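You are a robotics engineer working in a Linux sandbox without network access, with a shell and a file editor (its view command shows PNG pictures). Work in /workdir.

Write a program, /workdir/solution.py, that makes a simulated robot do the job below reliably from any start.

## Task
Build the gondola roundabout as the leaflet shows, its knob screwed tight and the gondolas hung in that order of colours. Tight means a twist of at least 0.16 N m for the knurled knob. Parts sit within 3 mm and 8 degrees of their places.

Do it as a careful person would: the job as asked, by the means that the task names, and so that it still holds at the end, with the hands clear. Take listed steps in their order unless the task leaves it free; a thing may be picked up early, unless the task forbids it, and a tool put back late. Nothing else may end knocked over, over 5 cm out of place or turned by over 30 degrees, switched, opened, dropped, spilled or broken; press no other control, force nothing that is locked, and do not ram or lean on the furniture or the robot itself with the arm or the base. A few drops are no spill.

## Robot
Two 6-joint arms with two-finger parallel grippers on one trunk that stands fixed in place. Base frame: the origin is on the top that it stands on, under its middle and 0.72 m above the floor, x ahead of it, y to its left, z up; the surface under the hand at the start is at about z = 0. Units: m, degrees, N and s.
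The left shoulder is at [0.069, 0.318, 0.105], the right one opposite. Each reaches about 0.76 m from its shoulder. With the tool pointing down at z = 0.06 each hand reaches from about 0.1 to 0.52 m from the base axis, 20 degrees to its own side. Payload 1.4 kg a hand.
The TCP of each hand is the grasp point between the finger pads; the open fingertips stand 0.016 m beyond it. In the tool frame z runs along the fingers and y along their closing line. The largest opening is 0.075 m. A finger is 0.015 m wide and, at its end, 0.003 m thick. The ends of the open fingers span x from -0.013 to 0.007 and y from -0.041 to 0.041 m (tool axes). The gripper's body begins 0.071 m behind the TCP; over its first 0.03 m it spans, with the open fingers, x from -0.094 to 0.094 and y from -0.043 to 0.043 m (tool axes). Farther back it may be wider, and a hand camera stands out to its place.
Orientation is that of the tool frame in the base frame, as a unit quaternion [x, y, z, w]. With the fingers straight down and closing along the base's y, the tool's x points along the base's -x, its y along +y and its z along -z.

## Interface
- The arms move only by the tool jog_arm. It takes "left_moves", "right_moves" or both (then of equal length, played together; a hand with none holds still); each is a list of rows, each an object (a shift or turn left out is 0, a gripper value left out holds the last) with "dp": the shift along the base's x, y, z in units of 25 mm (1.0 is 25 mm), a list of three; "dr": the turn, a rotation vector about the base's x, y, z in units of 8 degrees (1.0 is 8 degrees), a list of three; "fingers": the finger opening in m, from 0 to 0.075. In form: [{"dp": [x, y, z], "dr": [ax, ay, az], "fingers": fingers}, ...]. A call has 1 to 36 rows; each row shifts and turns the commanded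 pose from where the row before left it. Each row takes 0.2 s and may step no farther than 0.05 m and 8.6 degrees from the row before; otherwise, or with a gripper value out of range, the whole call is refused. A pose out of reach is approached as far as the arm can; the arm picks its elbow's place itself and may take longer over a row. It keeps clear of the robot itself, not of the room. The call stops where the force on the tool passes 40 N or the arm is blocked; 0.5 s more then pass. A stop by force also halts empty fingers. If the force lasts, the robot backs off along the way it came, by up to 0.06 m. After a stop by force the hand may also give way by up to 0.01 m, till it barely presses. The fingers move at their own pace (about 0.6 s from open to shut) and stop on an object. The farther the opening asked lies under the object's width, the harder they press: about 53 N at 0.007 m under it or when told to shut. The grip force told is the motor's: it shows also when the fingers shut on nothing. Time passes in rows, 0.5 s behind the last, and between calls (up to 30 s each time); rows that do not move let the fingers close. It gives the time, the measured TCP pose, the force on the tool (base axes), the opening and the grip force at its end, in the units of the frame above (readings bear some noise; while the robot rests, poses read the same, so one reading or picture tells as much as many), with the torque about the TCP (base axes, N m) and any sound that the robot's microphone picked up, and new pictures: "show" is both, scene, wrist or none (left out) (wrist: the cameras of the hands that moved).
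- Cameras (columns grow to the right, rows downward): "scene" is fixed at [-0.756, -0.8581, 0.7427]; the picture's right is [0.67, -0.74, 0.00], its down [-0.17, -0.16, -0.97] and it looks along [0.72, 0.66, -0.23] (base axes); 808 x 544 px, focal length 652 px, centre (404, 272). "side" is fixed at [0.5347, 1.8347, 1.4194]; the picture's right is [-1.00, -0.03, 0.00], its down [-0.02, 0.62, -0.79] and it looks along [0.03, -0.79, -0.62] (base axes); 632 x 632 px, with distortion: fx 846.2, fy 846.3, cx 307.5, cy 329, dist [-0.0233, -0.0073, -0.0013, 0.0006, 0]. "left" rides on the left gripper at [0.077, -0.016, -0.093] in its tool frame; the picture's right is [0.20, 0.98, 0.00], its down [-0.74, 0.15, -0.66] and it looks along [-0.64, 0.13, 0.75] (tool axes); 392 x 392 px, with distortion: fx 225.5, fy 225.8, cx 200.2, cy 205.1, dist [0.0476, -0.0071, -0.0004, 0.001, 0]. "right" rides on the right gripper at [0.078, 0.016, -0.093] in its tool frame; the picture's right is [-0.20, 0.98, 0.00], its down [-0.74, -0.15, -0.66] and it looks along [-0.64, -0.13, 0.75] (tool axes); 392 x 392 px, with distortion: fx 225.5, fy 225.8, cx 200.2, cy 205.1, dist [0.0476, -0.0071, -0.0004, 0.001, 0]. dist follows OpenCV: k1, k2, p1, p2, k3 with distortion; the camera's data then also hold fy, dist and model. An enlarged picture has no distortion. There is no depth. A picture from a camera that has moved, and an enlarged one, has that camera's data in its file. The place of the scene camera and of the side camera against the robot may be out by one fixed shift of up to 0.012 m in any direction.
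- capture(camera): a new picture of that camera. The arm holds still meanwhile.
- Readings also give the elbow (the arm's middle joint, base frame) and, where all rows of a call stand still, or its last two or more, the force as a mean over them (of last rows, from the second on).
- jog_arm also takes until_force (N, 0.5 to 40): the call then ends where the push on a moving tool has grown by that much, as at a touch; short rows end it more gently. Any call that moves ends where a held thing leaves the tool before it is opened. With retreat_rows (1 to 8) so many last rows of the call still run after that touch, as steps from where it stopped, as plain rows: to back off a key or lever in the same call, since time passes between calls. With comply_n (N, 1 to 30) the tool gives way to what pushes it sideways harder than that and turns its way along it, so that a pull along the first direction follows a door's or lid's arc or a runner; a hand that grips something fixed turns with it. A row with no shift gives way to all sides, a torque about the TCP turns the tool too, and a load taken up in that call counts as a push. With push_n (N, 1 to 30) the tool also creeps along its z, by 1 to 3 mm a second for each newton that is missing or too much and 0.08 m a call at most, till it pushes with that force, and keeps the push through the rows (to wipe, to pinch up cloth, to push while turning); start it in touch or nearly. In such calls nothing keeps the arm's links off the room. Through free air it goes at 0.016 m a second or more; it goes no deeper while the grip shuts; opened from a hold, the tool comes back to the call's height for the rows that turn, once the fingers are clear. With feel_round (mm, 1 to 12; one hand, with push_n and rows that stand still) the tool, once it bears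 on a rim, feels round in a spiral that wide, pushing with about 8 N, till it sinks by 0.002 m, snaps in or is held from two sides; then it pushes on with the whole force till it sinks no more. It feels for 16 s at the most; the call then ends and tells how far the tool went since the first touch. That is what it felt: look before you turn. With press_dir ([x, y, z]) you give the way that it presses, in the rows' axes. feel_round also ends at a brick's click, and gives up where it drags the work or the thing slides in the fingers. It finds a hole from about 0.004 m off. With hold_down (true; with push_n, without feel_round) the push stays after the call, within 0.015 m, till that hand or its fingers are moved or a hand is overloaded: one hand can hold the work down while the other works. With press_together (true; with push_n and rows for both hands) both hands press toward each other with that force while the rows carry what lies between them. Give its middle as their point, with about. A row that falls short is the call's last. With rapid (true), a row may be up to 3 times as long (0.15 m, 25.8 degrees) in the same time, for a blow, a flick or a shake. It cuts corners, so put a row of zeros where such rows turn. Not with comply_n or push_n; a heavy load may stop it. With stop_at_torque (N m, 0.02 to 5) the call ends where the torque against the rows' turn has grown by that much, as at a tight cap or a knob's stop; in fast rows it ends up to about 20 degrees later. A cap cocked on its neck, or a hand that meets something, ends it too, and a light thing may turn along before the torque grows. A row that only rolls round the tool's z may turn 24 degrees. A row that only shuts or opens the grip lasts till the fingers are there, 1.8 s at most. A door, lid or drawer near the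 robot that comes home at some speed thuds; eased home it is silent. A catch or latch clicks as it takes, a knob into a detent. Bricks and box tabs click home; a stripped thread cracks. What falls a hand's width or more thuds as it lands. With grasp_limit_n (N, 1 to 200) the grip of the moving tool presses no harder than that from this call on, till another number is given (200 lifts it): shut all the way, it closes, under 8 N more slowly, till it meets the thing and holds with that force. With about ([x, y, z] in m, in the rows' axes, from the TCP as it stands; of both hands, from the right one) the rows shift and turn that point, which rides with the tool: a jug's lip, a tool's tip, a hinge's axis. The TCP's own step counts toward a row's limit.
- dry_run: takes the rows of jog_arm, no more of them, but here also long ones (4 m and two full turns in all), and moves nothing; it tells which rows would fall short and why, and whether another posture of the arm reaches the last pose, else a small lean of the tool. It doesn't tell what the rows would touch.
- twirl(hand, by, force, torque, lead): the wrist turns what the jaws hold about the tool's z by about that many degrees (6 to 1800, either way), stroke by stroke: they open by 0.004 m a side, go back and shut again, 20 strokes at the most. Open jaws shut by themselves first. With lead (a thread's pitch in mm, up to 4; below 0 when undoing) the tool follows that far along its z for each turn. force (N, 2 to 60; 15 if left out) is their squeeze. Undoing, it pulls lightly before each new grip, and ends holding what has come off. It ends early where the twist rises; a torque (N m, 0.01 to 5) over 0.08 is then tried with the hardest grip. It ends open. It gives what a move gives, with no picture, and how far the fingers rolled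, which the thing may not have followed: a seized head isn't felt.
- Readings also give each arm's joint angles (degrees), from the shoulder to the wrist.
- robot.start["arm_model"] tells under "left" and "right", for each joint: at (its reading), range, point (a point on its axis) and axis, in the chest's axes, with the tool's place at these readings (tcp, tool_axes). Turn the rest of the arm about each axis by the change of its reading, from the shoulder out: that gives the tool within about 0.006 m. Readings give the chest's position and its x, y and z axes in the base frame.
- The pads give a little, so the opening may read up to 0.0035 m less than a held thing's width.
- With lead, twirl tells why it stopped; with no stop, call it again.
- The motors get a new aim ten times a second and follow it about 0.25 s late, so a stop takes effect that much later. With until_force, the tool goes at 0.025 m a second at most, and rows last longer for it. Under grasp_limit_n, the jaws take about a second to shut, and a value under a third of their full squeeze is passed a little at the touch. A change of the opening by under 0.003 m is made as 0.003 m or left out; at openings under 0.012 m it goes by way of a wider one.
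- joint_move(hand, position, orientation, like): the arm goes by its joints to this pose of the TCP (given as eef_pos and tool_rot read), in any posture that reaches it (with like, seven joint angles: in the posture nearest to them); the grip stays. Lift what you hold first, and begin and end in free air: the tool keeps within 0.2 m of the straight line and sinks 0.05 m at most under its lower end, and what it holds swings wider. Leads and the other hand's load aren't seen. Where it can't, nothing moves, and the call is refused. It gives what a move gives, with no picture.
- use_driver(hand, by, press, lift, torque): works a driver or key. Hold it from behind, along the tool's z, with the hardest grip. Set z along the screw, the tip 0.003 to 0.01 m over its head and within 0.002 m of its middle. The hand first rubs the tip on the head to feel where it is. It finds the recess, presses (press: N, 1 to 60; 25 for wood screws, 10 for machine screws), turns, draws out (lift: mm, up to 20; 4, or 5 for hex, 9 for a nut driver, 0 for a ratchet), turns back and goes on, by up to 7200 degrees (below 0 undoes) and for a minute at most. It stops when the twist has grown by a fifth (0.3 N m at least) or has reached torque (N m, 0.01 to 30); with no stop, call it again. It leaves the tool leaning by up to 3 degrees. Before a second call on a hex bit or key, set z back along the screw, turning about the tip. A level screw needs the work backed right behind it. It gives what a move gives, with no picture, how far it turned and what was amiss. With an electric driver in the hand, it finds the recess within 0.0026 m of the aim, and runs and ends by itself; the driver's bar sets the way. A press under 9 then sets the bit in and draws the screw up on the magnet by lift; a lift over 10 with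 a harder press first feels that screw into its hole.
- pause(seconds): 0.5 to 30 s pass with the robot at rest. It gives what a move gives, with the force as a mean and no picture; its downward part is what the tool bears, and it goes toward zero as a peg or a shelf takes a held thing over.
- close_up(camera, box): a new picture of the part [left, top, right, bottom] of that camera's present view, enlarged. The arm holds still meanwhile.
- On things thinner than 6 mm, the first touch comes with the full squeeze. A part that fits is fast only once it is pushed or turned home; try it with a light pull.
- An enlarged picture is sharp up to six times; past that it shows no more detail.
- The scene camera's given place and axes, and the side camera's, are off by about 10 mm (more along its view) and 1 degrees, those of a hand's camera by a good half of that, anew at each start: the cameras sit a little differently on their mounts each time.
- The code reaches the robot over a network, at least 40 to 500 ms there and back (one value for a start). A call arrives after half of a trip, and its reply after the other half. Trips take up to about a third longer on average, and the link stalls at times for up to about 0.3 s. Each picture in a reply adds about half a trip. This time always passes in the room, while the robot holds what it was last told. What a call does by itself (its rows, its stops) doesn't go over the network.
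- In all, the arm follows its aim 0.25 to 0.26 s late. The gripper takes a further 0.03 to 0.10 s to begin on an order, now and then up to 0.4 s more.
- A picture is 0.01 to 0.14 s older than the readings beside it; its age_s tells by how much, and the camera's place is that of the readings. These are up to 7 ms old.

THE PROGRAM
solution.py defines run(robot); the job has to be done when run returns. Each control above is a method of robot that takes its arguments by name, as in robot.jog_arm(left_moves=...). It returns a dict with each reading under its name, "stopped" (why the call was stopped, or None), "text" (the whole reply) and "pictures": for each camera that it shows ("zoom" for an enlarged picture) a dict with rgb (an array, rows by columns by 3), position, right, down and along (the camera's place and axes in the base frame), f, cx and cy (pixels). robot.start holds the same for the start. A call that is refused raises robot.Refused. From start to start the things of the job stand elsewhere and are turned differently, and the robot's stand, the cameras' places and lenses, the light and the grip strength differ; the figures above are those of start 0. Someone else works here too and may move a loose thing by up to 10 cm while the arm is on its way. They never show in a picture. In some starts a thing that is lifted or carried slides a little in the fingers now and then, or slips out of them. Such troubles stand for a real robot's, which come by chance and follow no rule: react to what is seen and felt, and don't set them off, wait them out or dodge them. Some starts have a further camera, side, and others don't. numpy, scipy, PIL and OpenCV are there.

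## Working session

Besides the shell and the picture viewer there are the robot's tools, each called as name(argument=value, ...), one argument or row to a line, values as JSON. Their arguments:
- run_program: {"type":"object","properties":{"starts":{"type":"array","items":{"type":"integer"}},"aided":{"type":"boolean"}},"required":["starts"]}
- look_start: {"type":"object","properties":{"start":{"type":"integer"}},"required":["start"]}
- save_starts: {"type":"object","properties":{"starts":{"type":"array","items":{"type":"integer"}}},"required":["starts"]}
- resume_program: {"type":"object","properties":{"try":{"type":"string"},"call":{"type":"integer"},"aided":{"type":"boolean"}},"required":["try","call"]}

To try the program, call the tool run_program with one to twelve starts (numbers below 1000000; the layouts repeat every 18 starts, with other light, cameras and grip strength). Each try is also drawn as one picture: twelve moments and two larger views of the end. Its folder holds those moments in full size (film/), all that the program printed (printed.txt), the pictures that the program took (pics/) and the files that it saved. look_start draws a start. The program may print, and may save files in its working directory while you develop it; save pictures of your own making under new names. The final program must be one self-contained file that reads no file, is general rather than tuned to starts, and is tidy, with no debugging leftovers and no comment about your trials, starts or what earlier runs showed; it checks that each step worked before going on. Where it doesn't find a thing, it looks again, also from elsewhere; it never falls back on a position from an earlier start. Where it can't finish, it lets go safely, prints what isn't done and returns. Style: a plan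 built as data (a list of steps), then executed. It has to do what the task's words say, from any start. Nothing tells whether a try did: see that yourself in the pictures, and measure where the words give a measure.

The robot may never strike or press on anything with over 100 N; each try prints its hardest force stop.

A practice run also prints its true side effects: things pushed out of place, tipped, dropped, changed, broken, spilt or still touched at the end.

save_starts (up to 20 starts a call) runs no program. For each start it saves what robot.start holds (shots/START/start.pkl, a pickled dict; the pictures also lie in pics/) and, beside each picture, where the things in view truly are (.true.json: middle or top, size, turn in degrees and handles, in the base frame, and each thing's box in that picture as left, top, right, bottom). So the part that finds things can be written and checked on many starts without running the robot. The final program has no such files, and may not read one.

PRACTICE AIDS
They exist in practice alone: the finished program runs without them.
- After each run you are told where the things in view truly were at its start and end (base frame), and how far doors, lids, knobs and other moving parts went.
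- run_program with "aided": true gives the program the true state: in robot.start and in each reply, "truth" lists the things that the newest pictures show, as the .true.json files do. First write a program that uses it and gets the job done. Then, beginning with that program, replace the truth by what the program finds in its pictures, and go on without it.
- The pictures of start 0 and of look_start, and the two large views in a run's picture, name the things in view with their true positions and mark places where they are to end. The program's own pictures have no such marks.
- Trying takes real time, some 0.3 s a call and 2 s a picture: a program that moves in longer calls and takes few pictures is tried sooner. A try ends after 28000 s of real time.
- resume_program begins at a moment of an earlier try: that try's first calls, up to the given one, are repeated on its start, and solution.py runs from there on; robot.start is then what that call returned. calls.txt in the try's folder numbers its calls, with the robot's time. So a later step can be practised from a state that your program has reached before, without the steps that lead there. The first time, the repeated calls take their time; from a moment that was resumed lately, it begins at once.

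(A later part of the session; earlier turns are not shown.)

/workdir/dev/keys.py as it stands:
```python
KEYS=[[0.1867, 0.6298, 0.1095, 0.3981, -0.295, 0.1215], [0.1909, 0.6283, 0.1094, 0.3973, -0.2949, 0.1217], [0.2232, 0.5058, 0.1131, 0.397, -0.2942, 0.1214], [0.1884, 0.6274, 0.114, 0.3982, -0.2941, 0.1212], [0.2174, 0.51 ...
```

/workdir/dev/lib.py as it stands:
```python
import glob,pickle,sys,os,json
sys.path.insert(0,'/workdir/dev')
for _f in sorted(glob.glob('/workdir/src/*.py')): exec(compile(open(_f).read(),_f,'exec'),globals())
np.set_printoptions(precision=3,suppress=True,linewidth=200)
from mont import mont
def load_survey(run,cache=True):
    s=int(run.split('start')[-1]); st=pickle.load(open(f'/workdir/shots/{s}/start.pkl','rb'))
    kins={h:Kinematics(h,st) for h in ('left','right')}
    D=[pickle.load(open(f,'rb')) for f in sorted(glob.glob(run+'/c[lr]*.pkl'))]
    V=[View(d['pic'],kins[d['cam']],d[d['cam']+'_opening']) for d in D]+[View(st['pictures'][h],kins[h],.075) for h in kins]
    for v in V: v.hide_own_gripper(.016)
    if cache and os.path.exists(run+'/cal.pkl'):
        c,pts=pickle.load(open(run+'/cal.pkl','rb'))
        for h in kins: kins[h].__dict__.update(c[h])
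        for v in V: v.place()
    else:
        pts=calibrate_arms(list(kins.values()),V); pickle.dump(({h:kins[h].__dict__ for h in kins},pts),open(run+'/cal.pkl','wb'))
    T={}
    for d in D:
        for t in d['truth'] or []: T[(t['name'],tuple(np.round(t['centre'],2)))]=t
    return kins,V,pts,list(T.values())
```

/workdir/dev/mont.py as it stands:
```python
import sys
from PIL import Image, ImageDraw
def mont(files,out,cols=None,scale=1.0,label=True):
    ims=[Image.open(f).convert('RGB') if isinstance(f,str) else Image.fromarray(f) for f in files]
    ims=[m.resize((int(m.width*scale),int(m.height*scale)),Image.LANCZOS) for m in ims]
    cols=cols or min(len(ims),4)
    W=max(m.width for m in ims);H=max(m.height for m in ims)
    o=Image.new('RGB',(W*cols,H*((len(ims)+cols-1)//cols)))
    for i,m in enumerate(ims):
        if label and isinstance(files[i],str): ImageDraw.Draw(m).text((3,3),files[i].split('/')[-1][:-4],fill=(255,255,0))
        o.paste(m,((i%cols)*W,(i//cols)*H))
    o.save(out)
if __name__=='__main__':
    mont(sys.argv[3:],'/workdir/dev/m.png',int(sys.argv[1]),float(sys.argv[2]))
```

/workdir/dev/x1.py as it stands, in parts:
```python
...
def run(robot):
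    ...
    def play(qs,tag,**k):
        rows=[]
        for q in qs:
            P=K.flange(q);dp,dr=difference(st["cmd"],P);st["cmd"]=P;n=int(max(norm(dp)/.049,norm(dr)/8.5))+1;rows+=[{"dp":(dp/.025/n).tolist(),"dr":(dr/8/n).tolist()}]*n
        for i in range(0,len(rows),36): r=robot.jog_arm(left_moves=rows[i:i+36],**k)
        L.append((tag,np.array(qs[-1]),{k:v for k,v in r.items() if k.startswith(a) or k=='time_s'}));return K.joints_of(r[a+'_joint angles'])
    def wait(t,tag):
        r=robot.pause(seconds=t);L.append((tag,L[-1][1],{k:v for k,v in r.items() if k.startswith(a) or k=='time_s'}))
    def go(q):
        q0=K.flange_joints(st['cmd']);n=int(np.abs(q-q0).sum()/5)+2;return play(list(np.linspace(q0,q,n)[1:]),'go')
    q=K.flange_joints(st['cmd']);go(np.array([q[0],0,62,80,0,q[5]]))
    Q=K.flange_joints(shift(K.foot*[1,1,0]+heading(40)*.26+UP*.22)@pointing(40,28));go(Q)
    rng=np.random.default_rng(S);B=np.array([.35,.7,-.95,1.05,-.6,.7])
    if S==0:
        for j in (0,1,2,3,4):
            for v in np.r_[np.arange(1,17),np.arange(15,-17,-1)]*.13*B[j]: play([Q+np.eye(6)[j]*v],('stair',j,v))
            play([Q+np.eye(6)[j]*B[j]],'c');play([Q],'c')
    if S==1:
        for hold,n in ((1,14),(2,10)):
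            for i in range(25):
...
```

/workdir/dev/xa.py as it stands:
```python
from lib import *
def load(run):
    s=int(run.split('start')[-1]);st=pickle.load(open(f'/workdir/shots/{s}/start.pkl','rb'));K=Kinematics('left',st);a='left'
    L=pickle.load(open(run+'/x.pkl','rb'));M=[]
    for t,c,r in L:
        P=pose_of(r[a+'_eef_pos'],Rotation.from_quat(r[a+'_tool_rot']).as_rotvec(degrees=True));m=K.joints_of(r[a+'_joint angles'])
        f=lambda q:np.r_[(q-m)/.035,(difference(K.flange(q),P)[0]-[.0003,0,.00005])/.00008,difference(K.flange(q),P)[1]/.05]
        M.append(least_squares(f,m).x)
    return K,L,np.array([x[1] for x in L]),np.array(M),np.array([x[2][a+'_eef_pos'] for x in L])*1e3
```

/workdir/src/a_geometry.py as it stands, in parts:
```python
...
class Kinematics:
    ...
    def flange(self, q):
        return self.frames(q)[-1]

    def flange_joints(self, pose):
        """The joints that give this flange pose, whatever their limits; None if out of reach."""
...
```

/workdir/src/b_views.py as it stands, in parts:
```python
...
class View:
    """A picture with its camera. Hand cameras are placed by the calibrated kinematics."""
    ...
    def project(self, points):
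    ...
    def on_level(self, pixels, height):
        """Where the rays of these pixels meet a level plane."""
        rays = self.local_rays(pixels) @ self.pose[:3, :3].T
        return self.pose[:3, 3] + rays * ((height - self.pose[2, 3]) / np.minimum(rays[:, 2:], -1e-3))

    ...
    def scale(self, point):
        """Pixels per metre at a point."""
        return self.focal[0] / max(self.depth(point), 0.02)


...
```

View /workdir/dev/m.png

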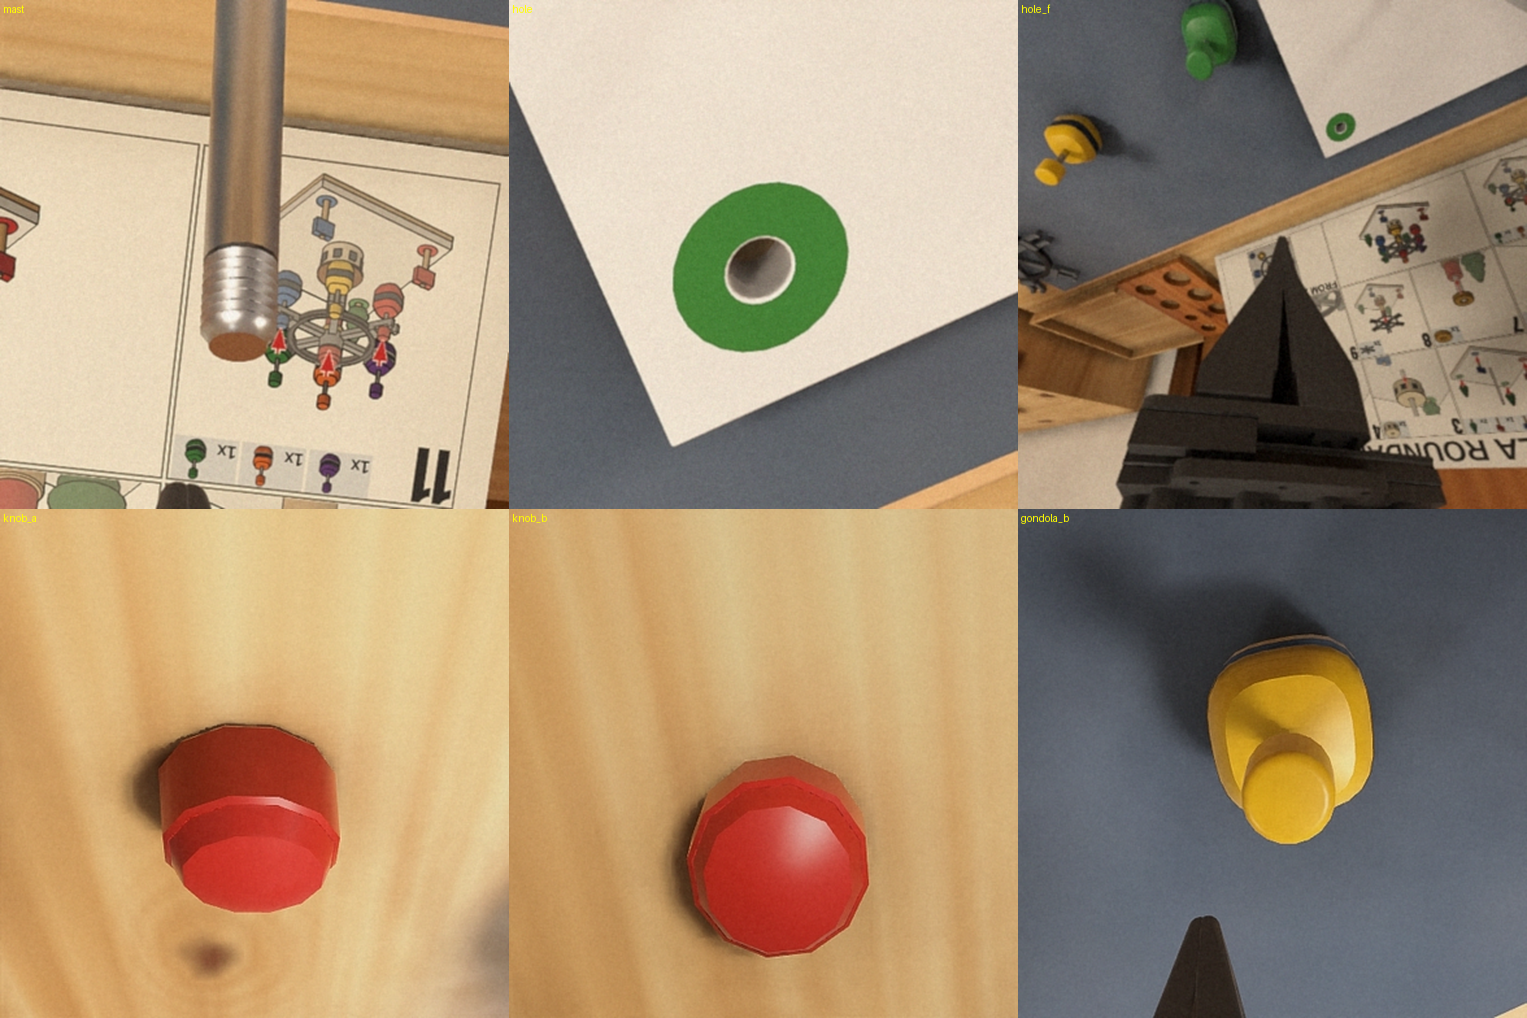

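```bash
cd /workdir && python3 - <<'E'
s=open('dev/x1.py').read()
s=s[:s.index("    Q=K.flange_joints(shift")]+'''    Q=np.array([10.1,-21.9,98,72.2,-4.5,9.4]);go(np.array([10,-20,75,75,0,9.]))
    P=K.flange(Q);r=robot.joint_move(hand=a,position=P[:3,3].tolist(),orientation=Rotation.from_matrix(P[:3,:3]).as_quat().tolist());st['cmd']=P;print(r['text'])
    rng=np.random.default_rng(S);B=np.array([.35,.7,.95,1.05,.6,.7])
    def pic():
        r=robot.close_up(camera=a,box=[170,60,236,126]);L[-1][2]['pic']=r['pictures']['zoom']
    m=play([Q]*3,'c');pic()
    for j in (4,0,1):
        for v in np.arange(1,15)*.17*B[j]*(-1 if j==1 else 1): m=play([Q+np.eye(6)[j]*v]*2,('stair',j,v));pic()
        Q=m
    for i in range(36):
        sel=np.eye(6)[[0,4,3,1,2,0][i%6]]*(-1)**(i//12)*(3 if i%6==5 else 1.6)
        m=play([m+B*sel,m,m],('pulse',sel));pic()
    r=robot.jog_arm(left_moves=[{'dp':[0,0,1.5]}]*8);print(r['text']);print([k for k in r])
    pickle.dump(L,open('x.pkl','wb'));sys.stdout.flush()
'''
open('dev/x2.py','w').write(s)
E
cat src/a_geometry.py dev/keys.py dev/x2.py > solution.py
```

```text
(no output)
```

run_program(
  starts=[0],
  aided=true,
)

```text
start 0: the program ran to its end; ended at 135 s after 162 calls; force stops 0; side effects: none; picture: runs/012_start0/film.png
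truly, at the start (base frame, m): roundabout base middle [0.31, 0.345, 0.098], turned -90.0 degrees; toy fir middle [0.444, 0.721, 0.044], turned 26.0 degrees; toy fir middle [0.377, 0.502, 0.044], turned -14.0 degrees; red slalom flag middle [0.415, 0.564, 0.041], turned -90.0 degrees; blue slalom flag middle [0.415, 0.496, 0.041], turned -90.0 degrees; station house middle [0.256, 0.725, 0.024], turned 24.0 degrees; station roof middle [0.23, 0.59, 0.02], turned -90.0 degrees; long mast sleeve middle [0.245, 0.532, 0.027], turned -157.0 degrees; short mast sleeve middle [0.216, -0.194, 0.021], turned 81.0 degrees; bearing ring middle [0.236, -0.018, 0.014], turned 102.0 degrees; lift wheel middle [0.353, -0.212, 0.021], turned 88.0 degrees; red gondola middle [0.454, 0.623, 0.046], turned 91.0 degrees; yellow gondola middle [0.288, 0.048, 0.046], turned -111.0 degrees; blue gondola middle [0.342, 0.653, 0.046], turned -29.0 degrees; green gondola middle [0.283, 0.206, 0.046], turned 71.0 degrees; orange gondola middle [0.311, 0.584, 0.046], turned 113.0 degrees
truly, at the end (base frame, m): roundabout base middle [0.31, 0.345, 0.098], turned -90.0 degrees; toy fir middle [0.444, 0.721, 0.044], turned 26.0 degrees; toy fir middle [0.377, 0.502, 0.044], turned -14.0 degrees; red slalom flag middle [0.415, 0.564, 0.041], turned -90.0 degrees; blue slalom flag middle [0.415, 0.496, 0.041], turned -90.0 degrees; station house middle [0.256, 0.725, 0.024], turned 24.0 degrees; station roof middle [0.23, 0.59, 0.02], turned -90.0 degrees; long mast sleeve middle [0.245, 0.532, 0.027], turned -157.0 degrees; short mast sleeve middle [0.216, -0.194, 0.021], turned 81.0 degrees; bearing ring middle [0.236, -0.018, 0.014], turned 102.0 degrees; lift wheel middle [0.353, -0.212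, 0.021], turned 88.0 degrees; red gondola middle [0.454, 0.623, 0.046], turned 91.0 degrees; yellow gondola middle [0.288, 0.048, 0.046], turned -111.0 degrees; blue gondola middle [0.342, 0.653, 0.046], turned -29.0 degrees; green gondola middle [0.283, 0.206, 0.046], turned 71.0 degrees; orange gondola middle [0.311, 0.584, 0.046], turned 113.0 degrees
```

```bash
cd /workdir && cat runs/012_start0/log.txt | cut -c1-400 | grep -v '^right\|^chest\|^truth'; python3 - <<'E'
import sys; sys.path.insert(0,'/workdir/dev')
from xa import *
K,L,C,M,P=load('/workdir/runs/012_start0')
I=[i for i,x in enumerate(L) if 'pic' in x[2]]
V=[View(L[i][2]['pic']) for i in I]
G=[cv2.cvtColor(v.rgb,cv2.COLOR_RGB2GRAY).astype(np.float32) for v in V]
X=V[0].on_level([[196,196]],0.01)[0];sc=V[0].scale(X)/1e3;print(X,sc)
W=cv2.createHanningWindow((392,392),cv2.CV_32F)
for k in range(1,len(I)):
    i=I[k];d,c=cv2.phaseCorrelate(cv2.GaussianBlur(G[k-1],(0,0),1.5),cv2.GaussianBlur(G[k],(0,0),1.5),W)
    w=np.array([[1,0,d[0]],[0,1,d[1]]],np.float32);p=V[k].project(X)-V[k-1].project(X);w[:,2]=p
    c,w=cv2.findTransformECC(G[k-1],G[k],w,cv2.MOTION_TRANSLATION,(3,100,1e-6),None,5)
    t=L[i][0];print(t[0][0],t[1] if t[0]=='stair' else '%+d'%(np.sign(t[1].sum())*(np.abs(t[1]).argmax()+1)),' '.join('%4d'%v for v in (100*(M[i]-M[i-1])).round()),'| img',(w[:,2]/V[0].focal*57.3).round(2),'pred',(p/V[0].focal*57.3).round(2))
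mont([V[0].rgb,V[-1].rgb],'/workdir/dev/m.png')
E
```

```text
23 can read
/workdir/runs/012_start0 2
time_s: 10.4
left_eef_pos: [0.2885, 0.3392, 0.239]
left_tool_rot: [0.001, 0.965, 0.015, 0.262]
left_contact_force: [1.1, 0.8, 0.6]
left_torque: [0.02, 0.04, -0.01]
left_opening: 0.0749
left_gripper_force: 0.2
left_joint angles: [-10.6, -21.1, 0.0, 97.2, 73.7, 86.3, -9.8]
left_elbow: [-0.0141, 0.2859, 0.351]
time_s: 134.9
left_eef_pos: [0.2941, 0.3299, 0.3001]
left_tool_rot: [0.02, 0.961, 0.013, 0.275]
left_contact_force: [-1.1, 0.3, -1.2]
left_torque: [0.01, -0.03, -0.03]
left_opening: 0.0749
left_gripper_force: 0.0
left_joint angles: [-7.9, -13.9, 0.0, 76.5, 85.6, 86.6, -9.4]
left_elbow: [0.0169, 0.2941, 0.361]
left hand out of reach, approached as far as the arm can: row 2 (row 2: joint 4 at its end (1 is at the shoulder); short by 0.01 m and 0.0 degrees)
left joints allow a turn about the tool's z of: [120.0, -140.0]
['stopped', 'text', 'time_s', 'left_eef_pos', 'left_tool_rot', 'left_contact_force', 'left_torque', 'left_opening', 'left_gripper_force', 'left_joint angles', 'left_elbow', 'left hand out of reach, approached as far as the arm can', 'right_eef_pos', 'right_tool_rot', 'right_contact_force', 'right_torque', 'right_opening', 'right_gripper_force', 'right_joint angles', 'right_elbow', "left joints all
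[0.45  0.356 0.01 ] 3.885910903249389
s 4    0    0    0    0    0    0 | img [0. 0.] pred [0. 0.]
s 4   -1    0   -1   -9   -4   -2 | img [ 0.1  -0.15] pred [ 0.02 -0.15]
s 4    0   -4    3   -2    0    0 | img [ 0. -0.] pred [0. 0.]
s 4  -43   -2    1   -5   10  -23 | img [0.56 0.04] pred [ 0.34 -0.02]
s 4    5    2   -4    4   -3    1 | img [0. 0.] pred [-0. -0.]
s 4    0    0    0    0    0    0 | img [-0.  0.] pred [0. 0.]
s 4    0    0    0    0    0    0 | img [0. 0.] pred [0. 0.]
s 4    5    3    1   -3    2   -2 | img [ 0.   -0.01] pred [-0.07 -0.01]
s 4   -7   -4    0   -8   10    3 | img [ 0.   -0.12] pred [-0.03 -0.12]
s 4    0    0    0    0    0    0 | img [ 0. -0.] pred [0. 0.]
s 4    0    0    0    0    0    0 | img [0. 0.] pred [0. 0.]
s 4    0    0    0    0    0    0 | img [0. 0.] pred [0. 0.]
s 4    4    3    2   -2    2    2 | img [ 0.   -0.01] pred [-0.09  0.07]
s 4    0    0    0    0    0    0 | img [-0.  0.] pred [0. 0.]
s 0    9    6   -4    5  -11   -2 | img [0. 0.] pred [0.01 0.04]
s 0    0    0    0    0    0    0 | img [-0.  0.] pred [-0.  0.]
s 0    0    0    0    0    0    0 | img [ 0. -0.] pred [0. 0.]
s 0   19   -3    0    2   -2    2 | img [-0. -0.] pred [-0.16 -0.07]
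s 0    0    0    0    0    0    0 | img [-0.  0.] pred [0. 0.]
s 0    0    0    0    0    0    0 | img [-0. -0.] pred [0. 0.]
s 0   -4    2    1   -1    3    0 | img [-0.  0.] pred [0.01 0.01]
s 0    5   -1    0    1   -2    1 | img [-0. -0.] pred [-0.01 -0.01]
s 0    0    0    0    0    0    0 | img [-0. -0.] pred [0. 0.]
s 0   -1    0    0    0    3    0 | img [-0.  0.] pred [-0.05 -0.  ]
s 0    0    0    0    0    0    0 | img [-0.  0.] pred [0. 0.]
s 0    0    0    0    0    0    0 | img [0. 0.] pred [0. 0.]
s 0    4    1    0   -1    2    2 | img [-0.07 -0.  ] pred [-0.07 -0.01]
s 0    0    0    0    0    0    0 | img [-0. -0.] pred [0. 0.]
s 1  -20   -1    0    0   -2   -3 | img [0. 0.] pred [0.24 0.01]
s 1    0   -1   -1    0    0    0 | img [-0. -0.] pred [0. 0.]
s 1    0    0    0    0    0    0 | img [ 0. -0.] pred [0. 0.]
s 1  -11    0    1    0    8    1 | img [ 0. -0.] pred [ 0.05 -0.02]
s 1   11   -1    0    1   -8   -1 | img [0. 0.] pred [-0.08 -0.  ]
s 1    0    0    0    0    0    0 | img [-0. -0.] pred [0. 0.]
s 1    9   -5    2   -4   -4    2 | img [-0. -0.] pred [-0.02 -0.02]
s 1   -1    0    0    0   -1   -1 | img [ 0. -0.] pred [0. 0.]
s 1   -6  -53   -5    1    6   -1 | img [ 0.02 -0.59] pred [ 0.1 -0.6]
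s 1    1    0    0    0    1    1 | img [ 0. -0.] pred [0. 0.]
s 1  -10   -1    0    1    1    1 | img [0. 0.] pred [0.1  0.01]
s 1    6    0    0    0   -2    2 | img [-0. -0.] pred [-0.05 -0.  ]
s 1    0    0    0    0    0    0 | img [0. 0.] pred [ 0. -0.]
s 1   -5  -53    0   -2    0   -2 | img [ 0.02 -0.54] pred [ 0.09 -0.52]
p +1   -3    5   -2    1   -1   -1 | img [0. 0.] pred [0.03 0.04]
p +5    1   -1    0    0   11    2 | img [-0.22 -0.01] pred [-0.18 -0.01]
p +4   -2   -1    0    7    6   -1 | img [-0.    0.14] pred [-0.07  0.11]
p +2   -2   31    4    2    1    0 | img [-0.01  0.31] pred [-0.02  0.29]
p +3    2   -1   38   -1    0    1 | img [-0.02  0.68] pred [-0.04  0.77]
p +1    0    0    0    0    1   -7 | img [0.01 0.  ] pred [-0.01  0.01]
p +1    0    0    0    0    2   -3 | img [0.01 0.  ] pred [0. 0.]
p +5    3   -1    0    1    1    1 | img [-0.12 -0.  ] pred [-0.08 -0.08]
p +4  -14    1    1   30    8    0 | img [0.12 0.45] pred [0.11 0.5 ]
p +2    0   12    1    0   -2    0 | img [0.05 0.19] pred [-0.01  0.2 ]
p +3    0    8   41    2    0    1 | img [-0.02  0.74] pred [0.01 0.79]
p +1    0   -4    3   -2    2   -3 | img [-0. -0.] pred [-0.01 -0.01]
p -1   -8    0    0    1   -1    1 | img [0.12 0.01] pred [0.1  0.01]
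p -5   -1    0    0    0   -1   -1 | img [-0.  0.] pred [ 0.01 -0.  ]
p -4  -20   -3    0  -19    1    1 | img [ 0.27 -0.3 ] pred [ 0.19 -0.32]
p -2   -3  -10    0    0   -1    2 | img [ 0.  -0.1] pred [ 0.04 -0.09]
p -3  -13    1   -3   -2   -4   -3 | img [0.29 0.02] pred [ 0.16 -0.02]
p -1  -45    2    1   -1   -2    0 | img [0.97 0.06] pred [0.55 0.11]
p -1  -19    0    0    0   -1    1 | img [-0.  0.] pred [0.21 0.01]
p -5  -10   -1    0    1    1    1 | img [0. 0.] pred [0.09 0.01]
p -4   -1   -3    3  -17   -1   -1 | img [ 0.02 -0.2 ] pred [ 0.   -0.26]
p -2    1    0   -1    0    1    1 | img [ 0.   -0.03] pred [ 0.01 -0.02]
p -3   -2   -1  -15    2   -1   -1 | img [ 0.03 -0.23] pred [ 0.09 -0.22]
p -1  -48    1    5    1    1    0 | img [1.09 0.06] pred [0.54 0.02]
p +1  -19   -2   -5   -3   -1    1 | img [0. 0.] pred [0.21 0.01]
p +5  -10    0    0    0   18   -2 | img [-0.25 -0.01] pred [-0.09 -0.  ]
p +4   -8    1   -1   10    4   -1 | img [0.1  0.13] pred [0.05 0.15]
p +2   -6   27    3    2   -4    1 | img [-0.    0.26] pred [0.   0.25]
p +3    0    1   15    5    1    1 | img [0.03 0.33] pred [-0.06  0.37]
p +1   -3   -3    4   -2   -1   -1 | img [0. 0.] pred [0.02 0.03]
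p +1    1    0    0    0    1    1 | img [-0. -0.] pred [ 0.01 -0.02]
p +5    1    0    0    0    1    1 | img [-0.07 -0.  ] pred [-0.07  0.02]
p +4   -1    1   -1   10    0    0 | img [-0.01  0.12] pred [0.01 0.11]
p +2   -9   17    5   -5    1   -2 | img [0.11 0.2 ] pred [0.07 0.17]
p +3    4    2   54   -1   -2    1 | img [-0.05  0.93] pred [-0.08  0.94]
p +1    0    4   -3    2    1   -7 | img [0.04 0.  ] pred [0.   0.03]
```

```bash
cd /workdir && ls -l --time-style=full-iso runs/012_start0 | cut -c30-
python3 - <<'E'
import sys; sys.path.insert(0,'/workdir/dev')
from lib import *
for s in range(18):
    T={}
    for f in glob.glob(f'/workdir/shots/{s}/pics/*.true.json'):
        J=json.load(open(f)); J=J if isinstance(J,list) else J.get('things',J)
        for t in J: T[(t['name'],tuple(t['centre']))]=t
    b=[t for t in T.values() if 'base' in t['name']][0]['centre']
    print(s,b[:2],'; '.join(f"{t['name'].replace(' gondola','G').replace('toy ','').replace(' mast sleeve','').replace('station ','').replace('bearing ','').replace('lift ','')} {t['centre'][0]*1e3:.0f},{t['centre'][1]*1e3:.0f}"+(f" t{t.get('tilt',0):.0f}" if t.get('tilt',0)>2 else '') for t in T.values() if 'wheel' in t['name'] or t.get('tilt',0)>2))
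print(t)
E
python3 dev/mont.py 4 1 runs/009_start0/{fir_c,flag_c,house_c,roof_c,sleeve_c,ring_a,gondola_a,wheel_a}.png
```

```text
3093 1970-01-01 00:00:00.000000000 +0000 calls.txt
4096 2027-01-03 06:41:24.918006860 +0000 film
0800 1970-01-01 00:00:00.000000000 +0000 film.png
2165 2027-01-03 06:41:17.918007174 +0000 log.txt
4096 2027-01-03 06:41:16.894007220 +0000 pics
   0 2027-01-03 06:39:18.019827379 +0000 printed.txt
0902 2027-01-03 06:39:17.697800315 +0000 solution.py
6441 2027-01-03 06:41:17.918007174 +0000 x.pkl
0 [0.31, 0.345] wheel 353,-212
1 [0.26, 0.195] house 124,555 t20; wheel 285,-324; orangeG 481,346 t90
2 [0.36, 0.145] short 201,-275 t90; wheel 412,-393; blueG 360,601 t90
3 [0.26, 0.195] wheel 310,-290
4 [0.31, 0.145] wheel 360,-340; redG 535,494 t90
5 [0.26, 0.195] fir 490,324 t102; wheel 310,-290; orangeG 484,378 t90
6 [0.36, 0.295] wheel 417,-285; redG 590,641 t90; orangeG 581,486 t90
7 [0.36, 0.145] wheel 391,-403; blueG 369,613 t90
8 [0.36, 0.195] short 201,-133 t90; wheel 400,-380; redG 558,380 t90
9 [0.26, 0.195] wheel 310,-290; blueG 296,658 t90
10 [0.36, 0.195] wheel 400,-383; redG 154,570 t90; orangeG 580,543 t90
11 [0.26, 0.195] fir 485,567 t102; wheel 313,-320
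12 [0.31, 0.145] wheel 277,-434
13 [0.31, 0.145] wheel 360,-340
14 [0.36, 0.195] fir 376,664 t102; ring 220,-364 t25; wheel 410,-290
15 [0.26, 0.145] wheel 310,-340; orangeG 488,300 t90
16 [0.31, 0.345] house 230,748 t15; wheel 295,-234
17 [0.31, 0.345] house 169,696 t17; wheel 363,-227; blueG 536,561 t90
{'name': 'orange gondola', 'centre': [0.378, 0.545, 0.046], 'size': [0.034, 0.034, 0.074], 'yaw': 176.0, 'tilt': 0, 'foot_top_z': [0.009, 0.083]}
```

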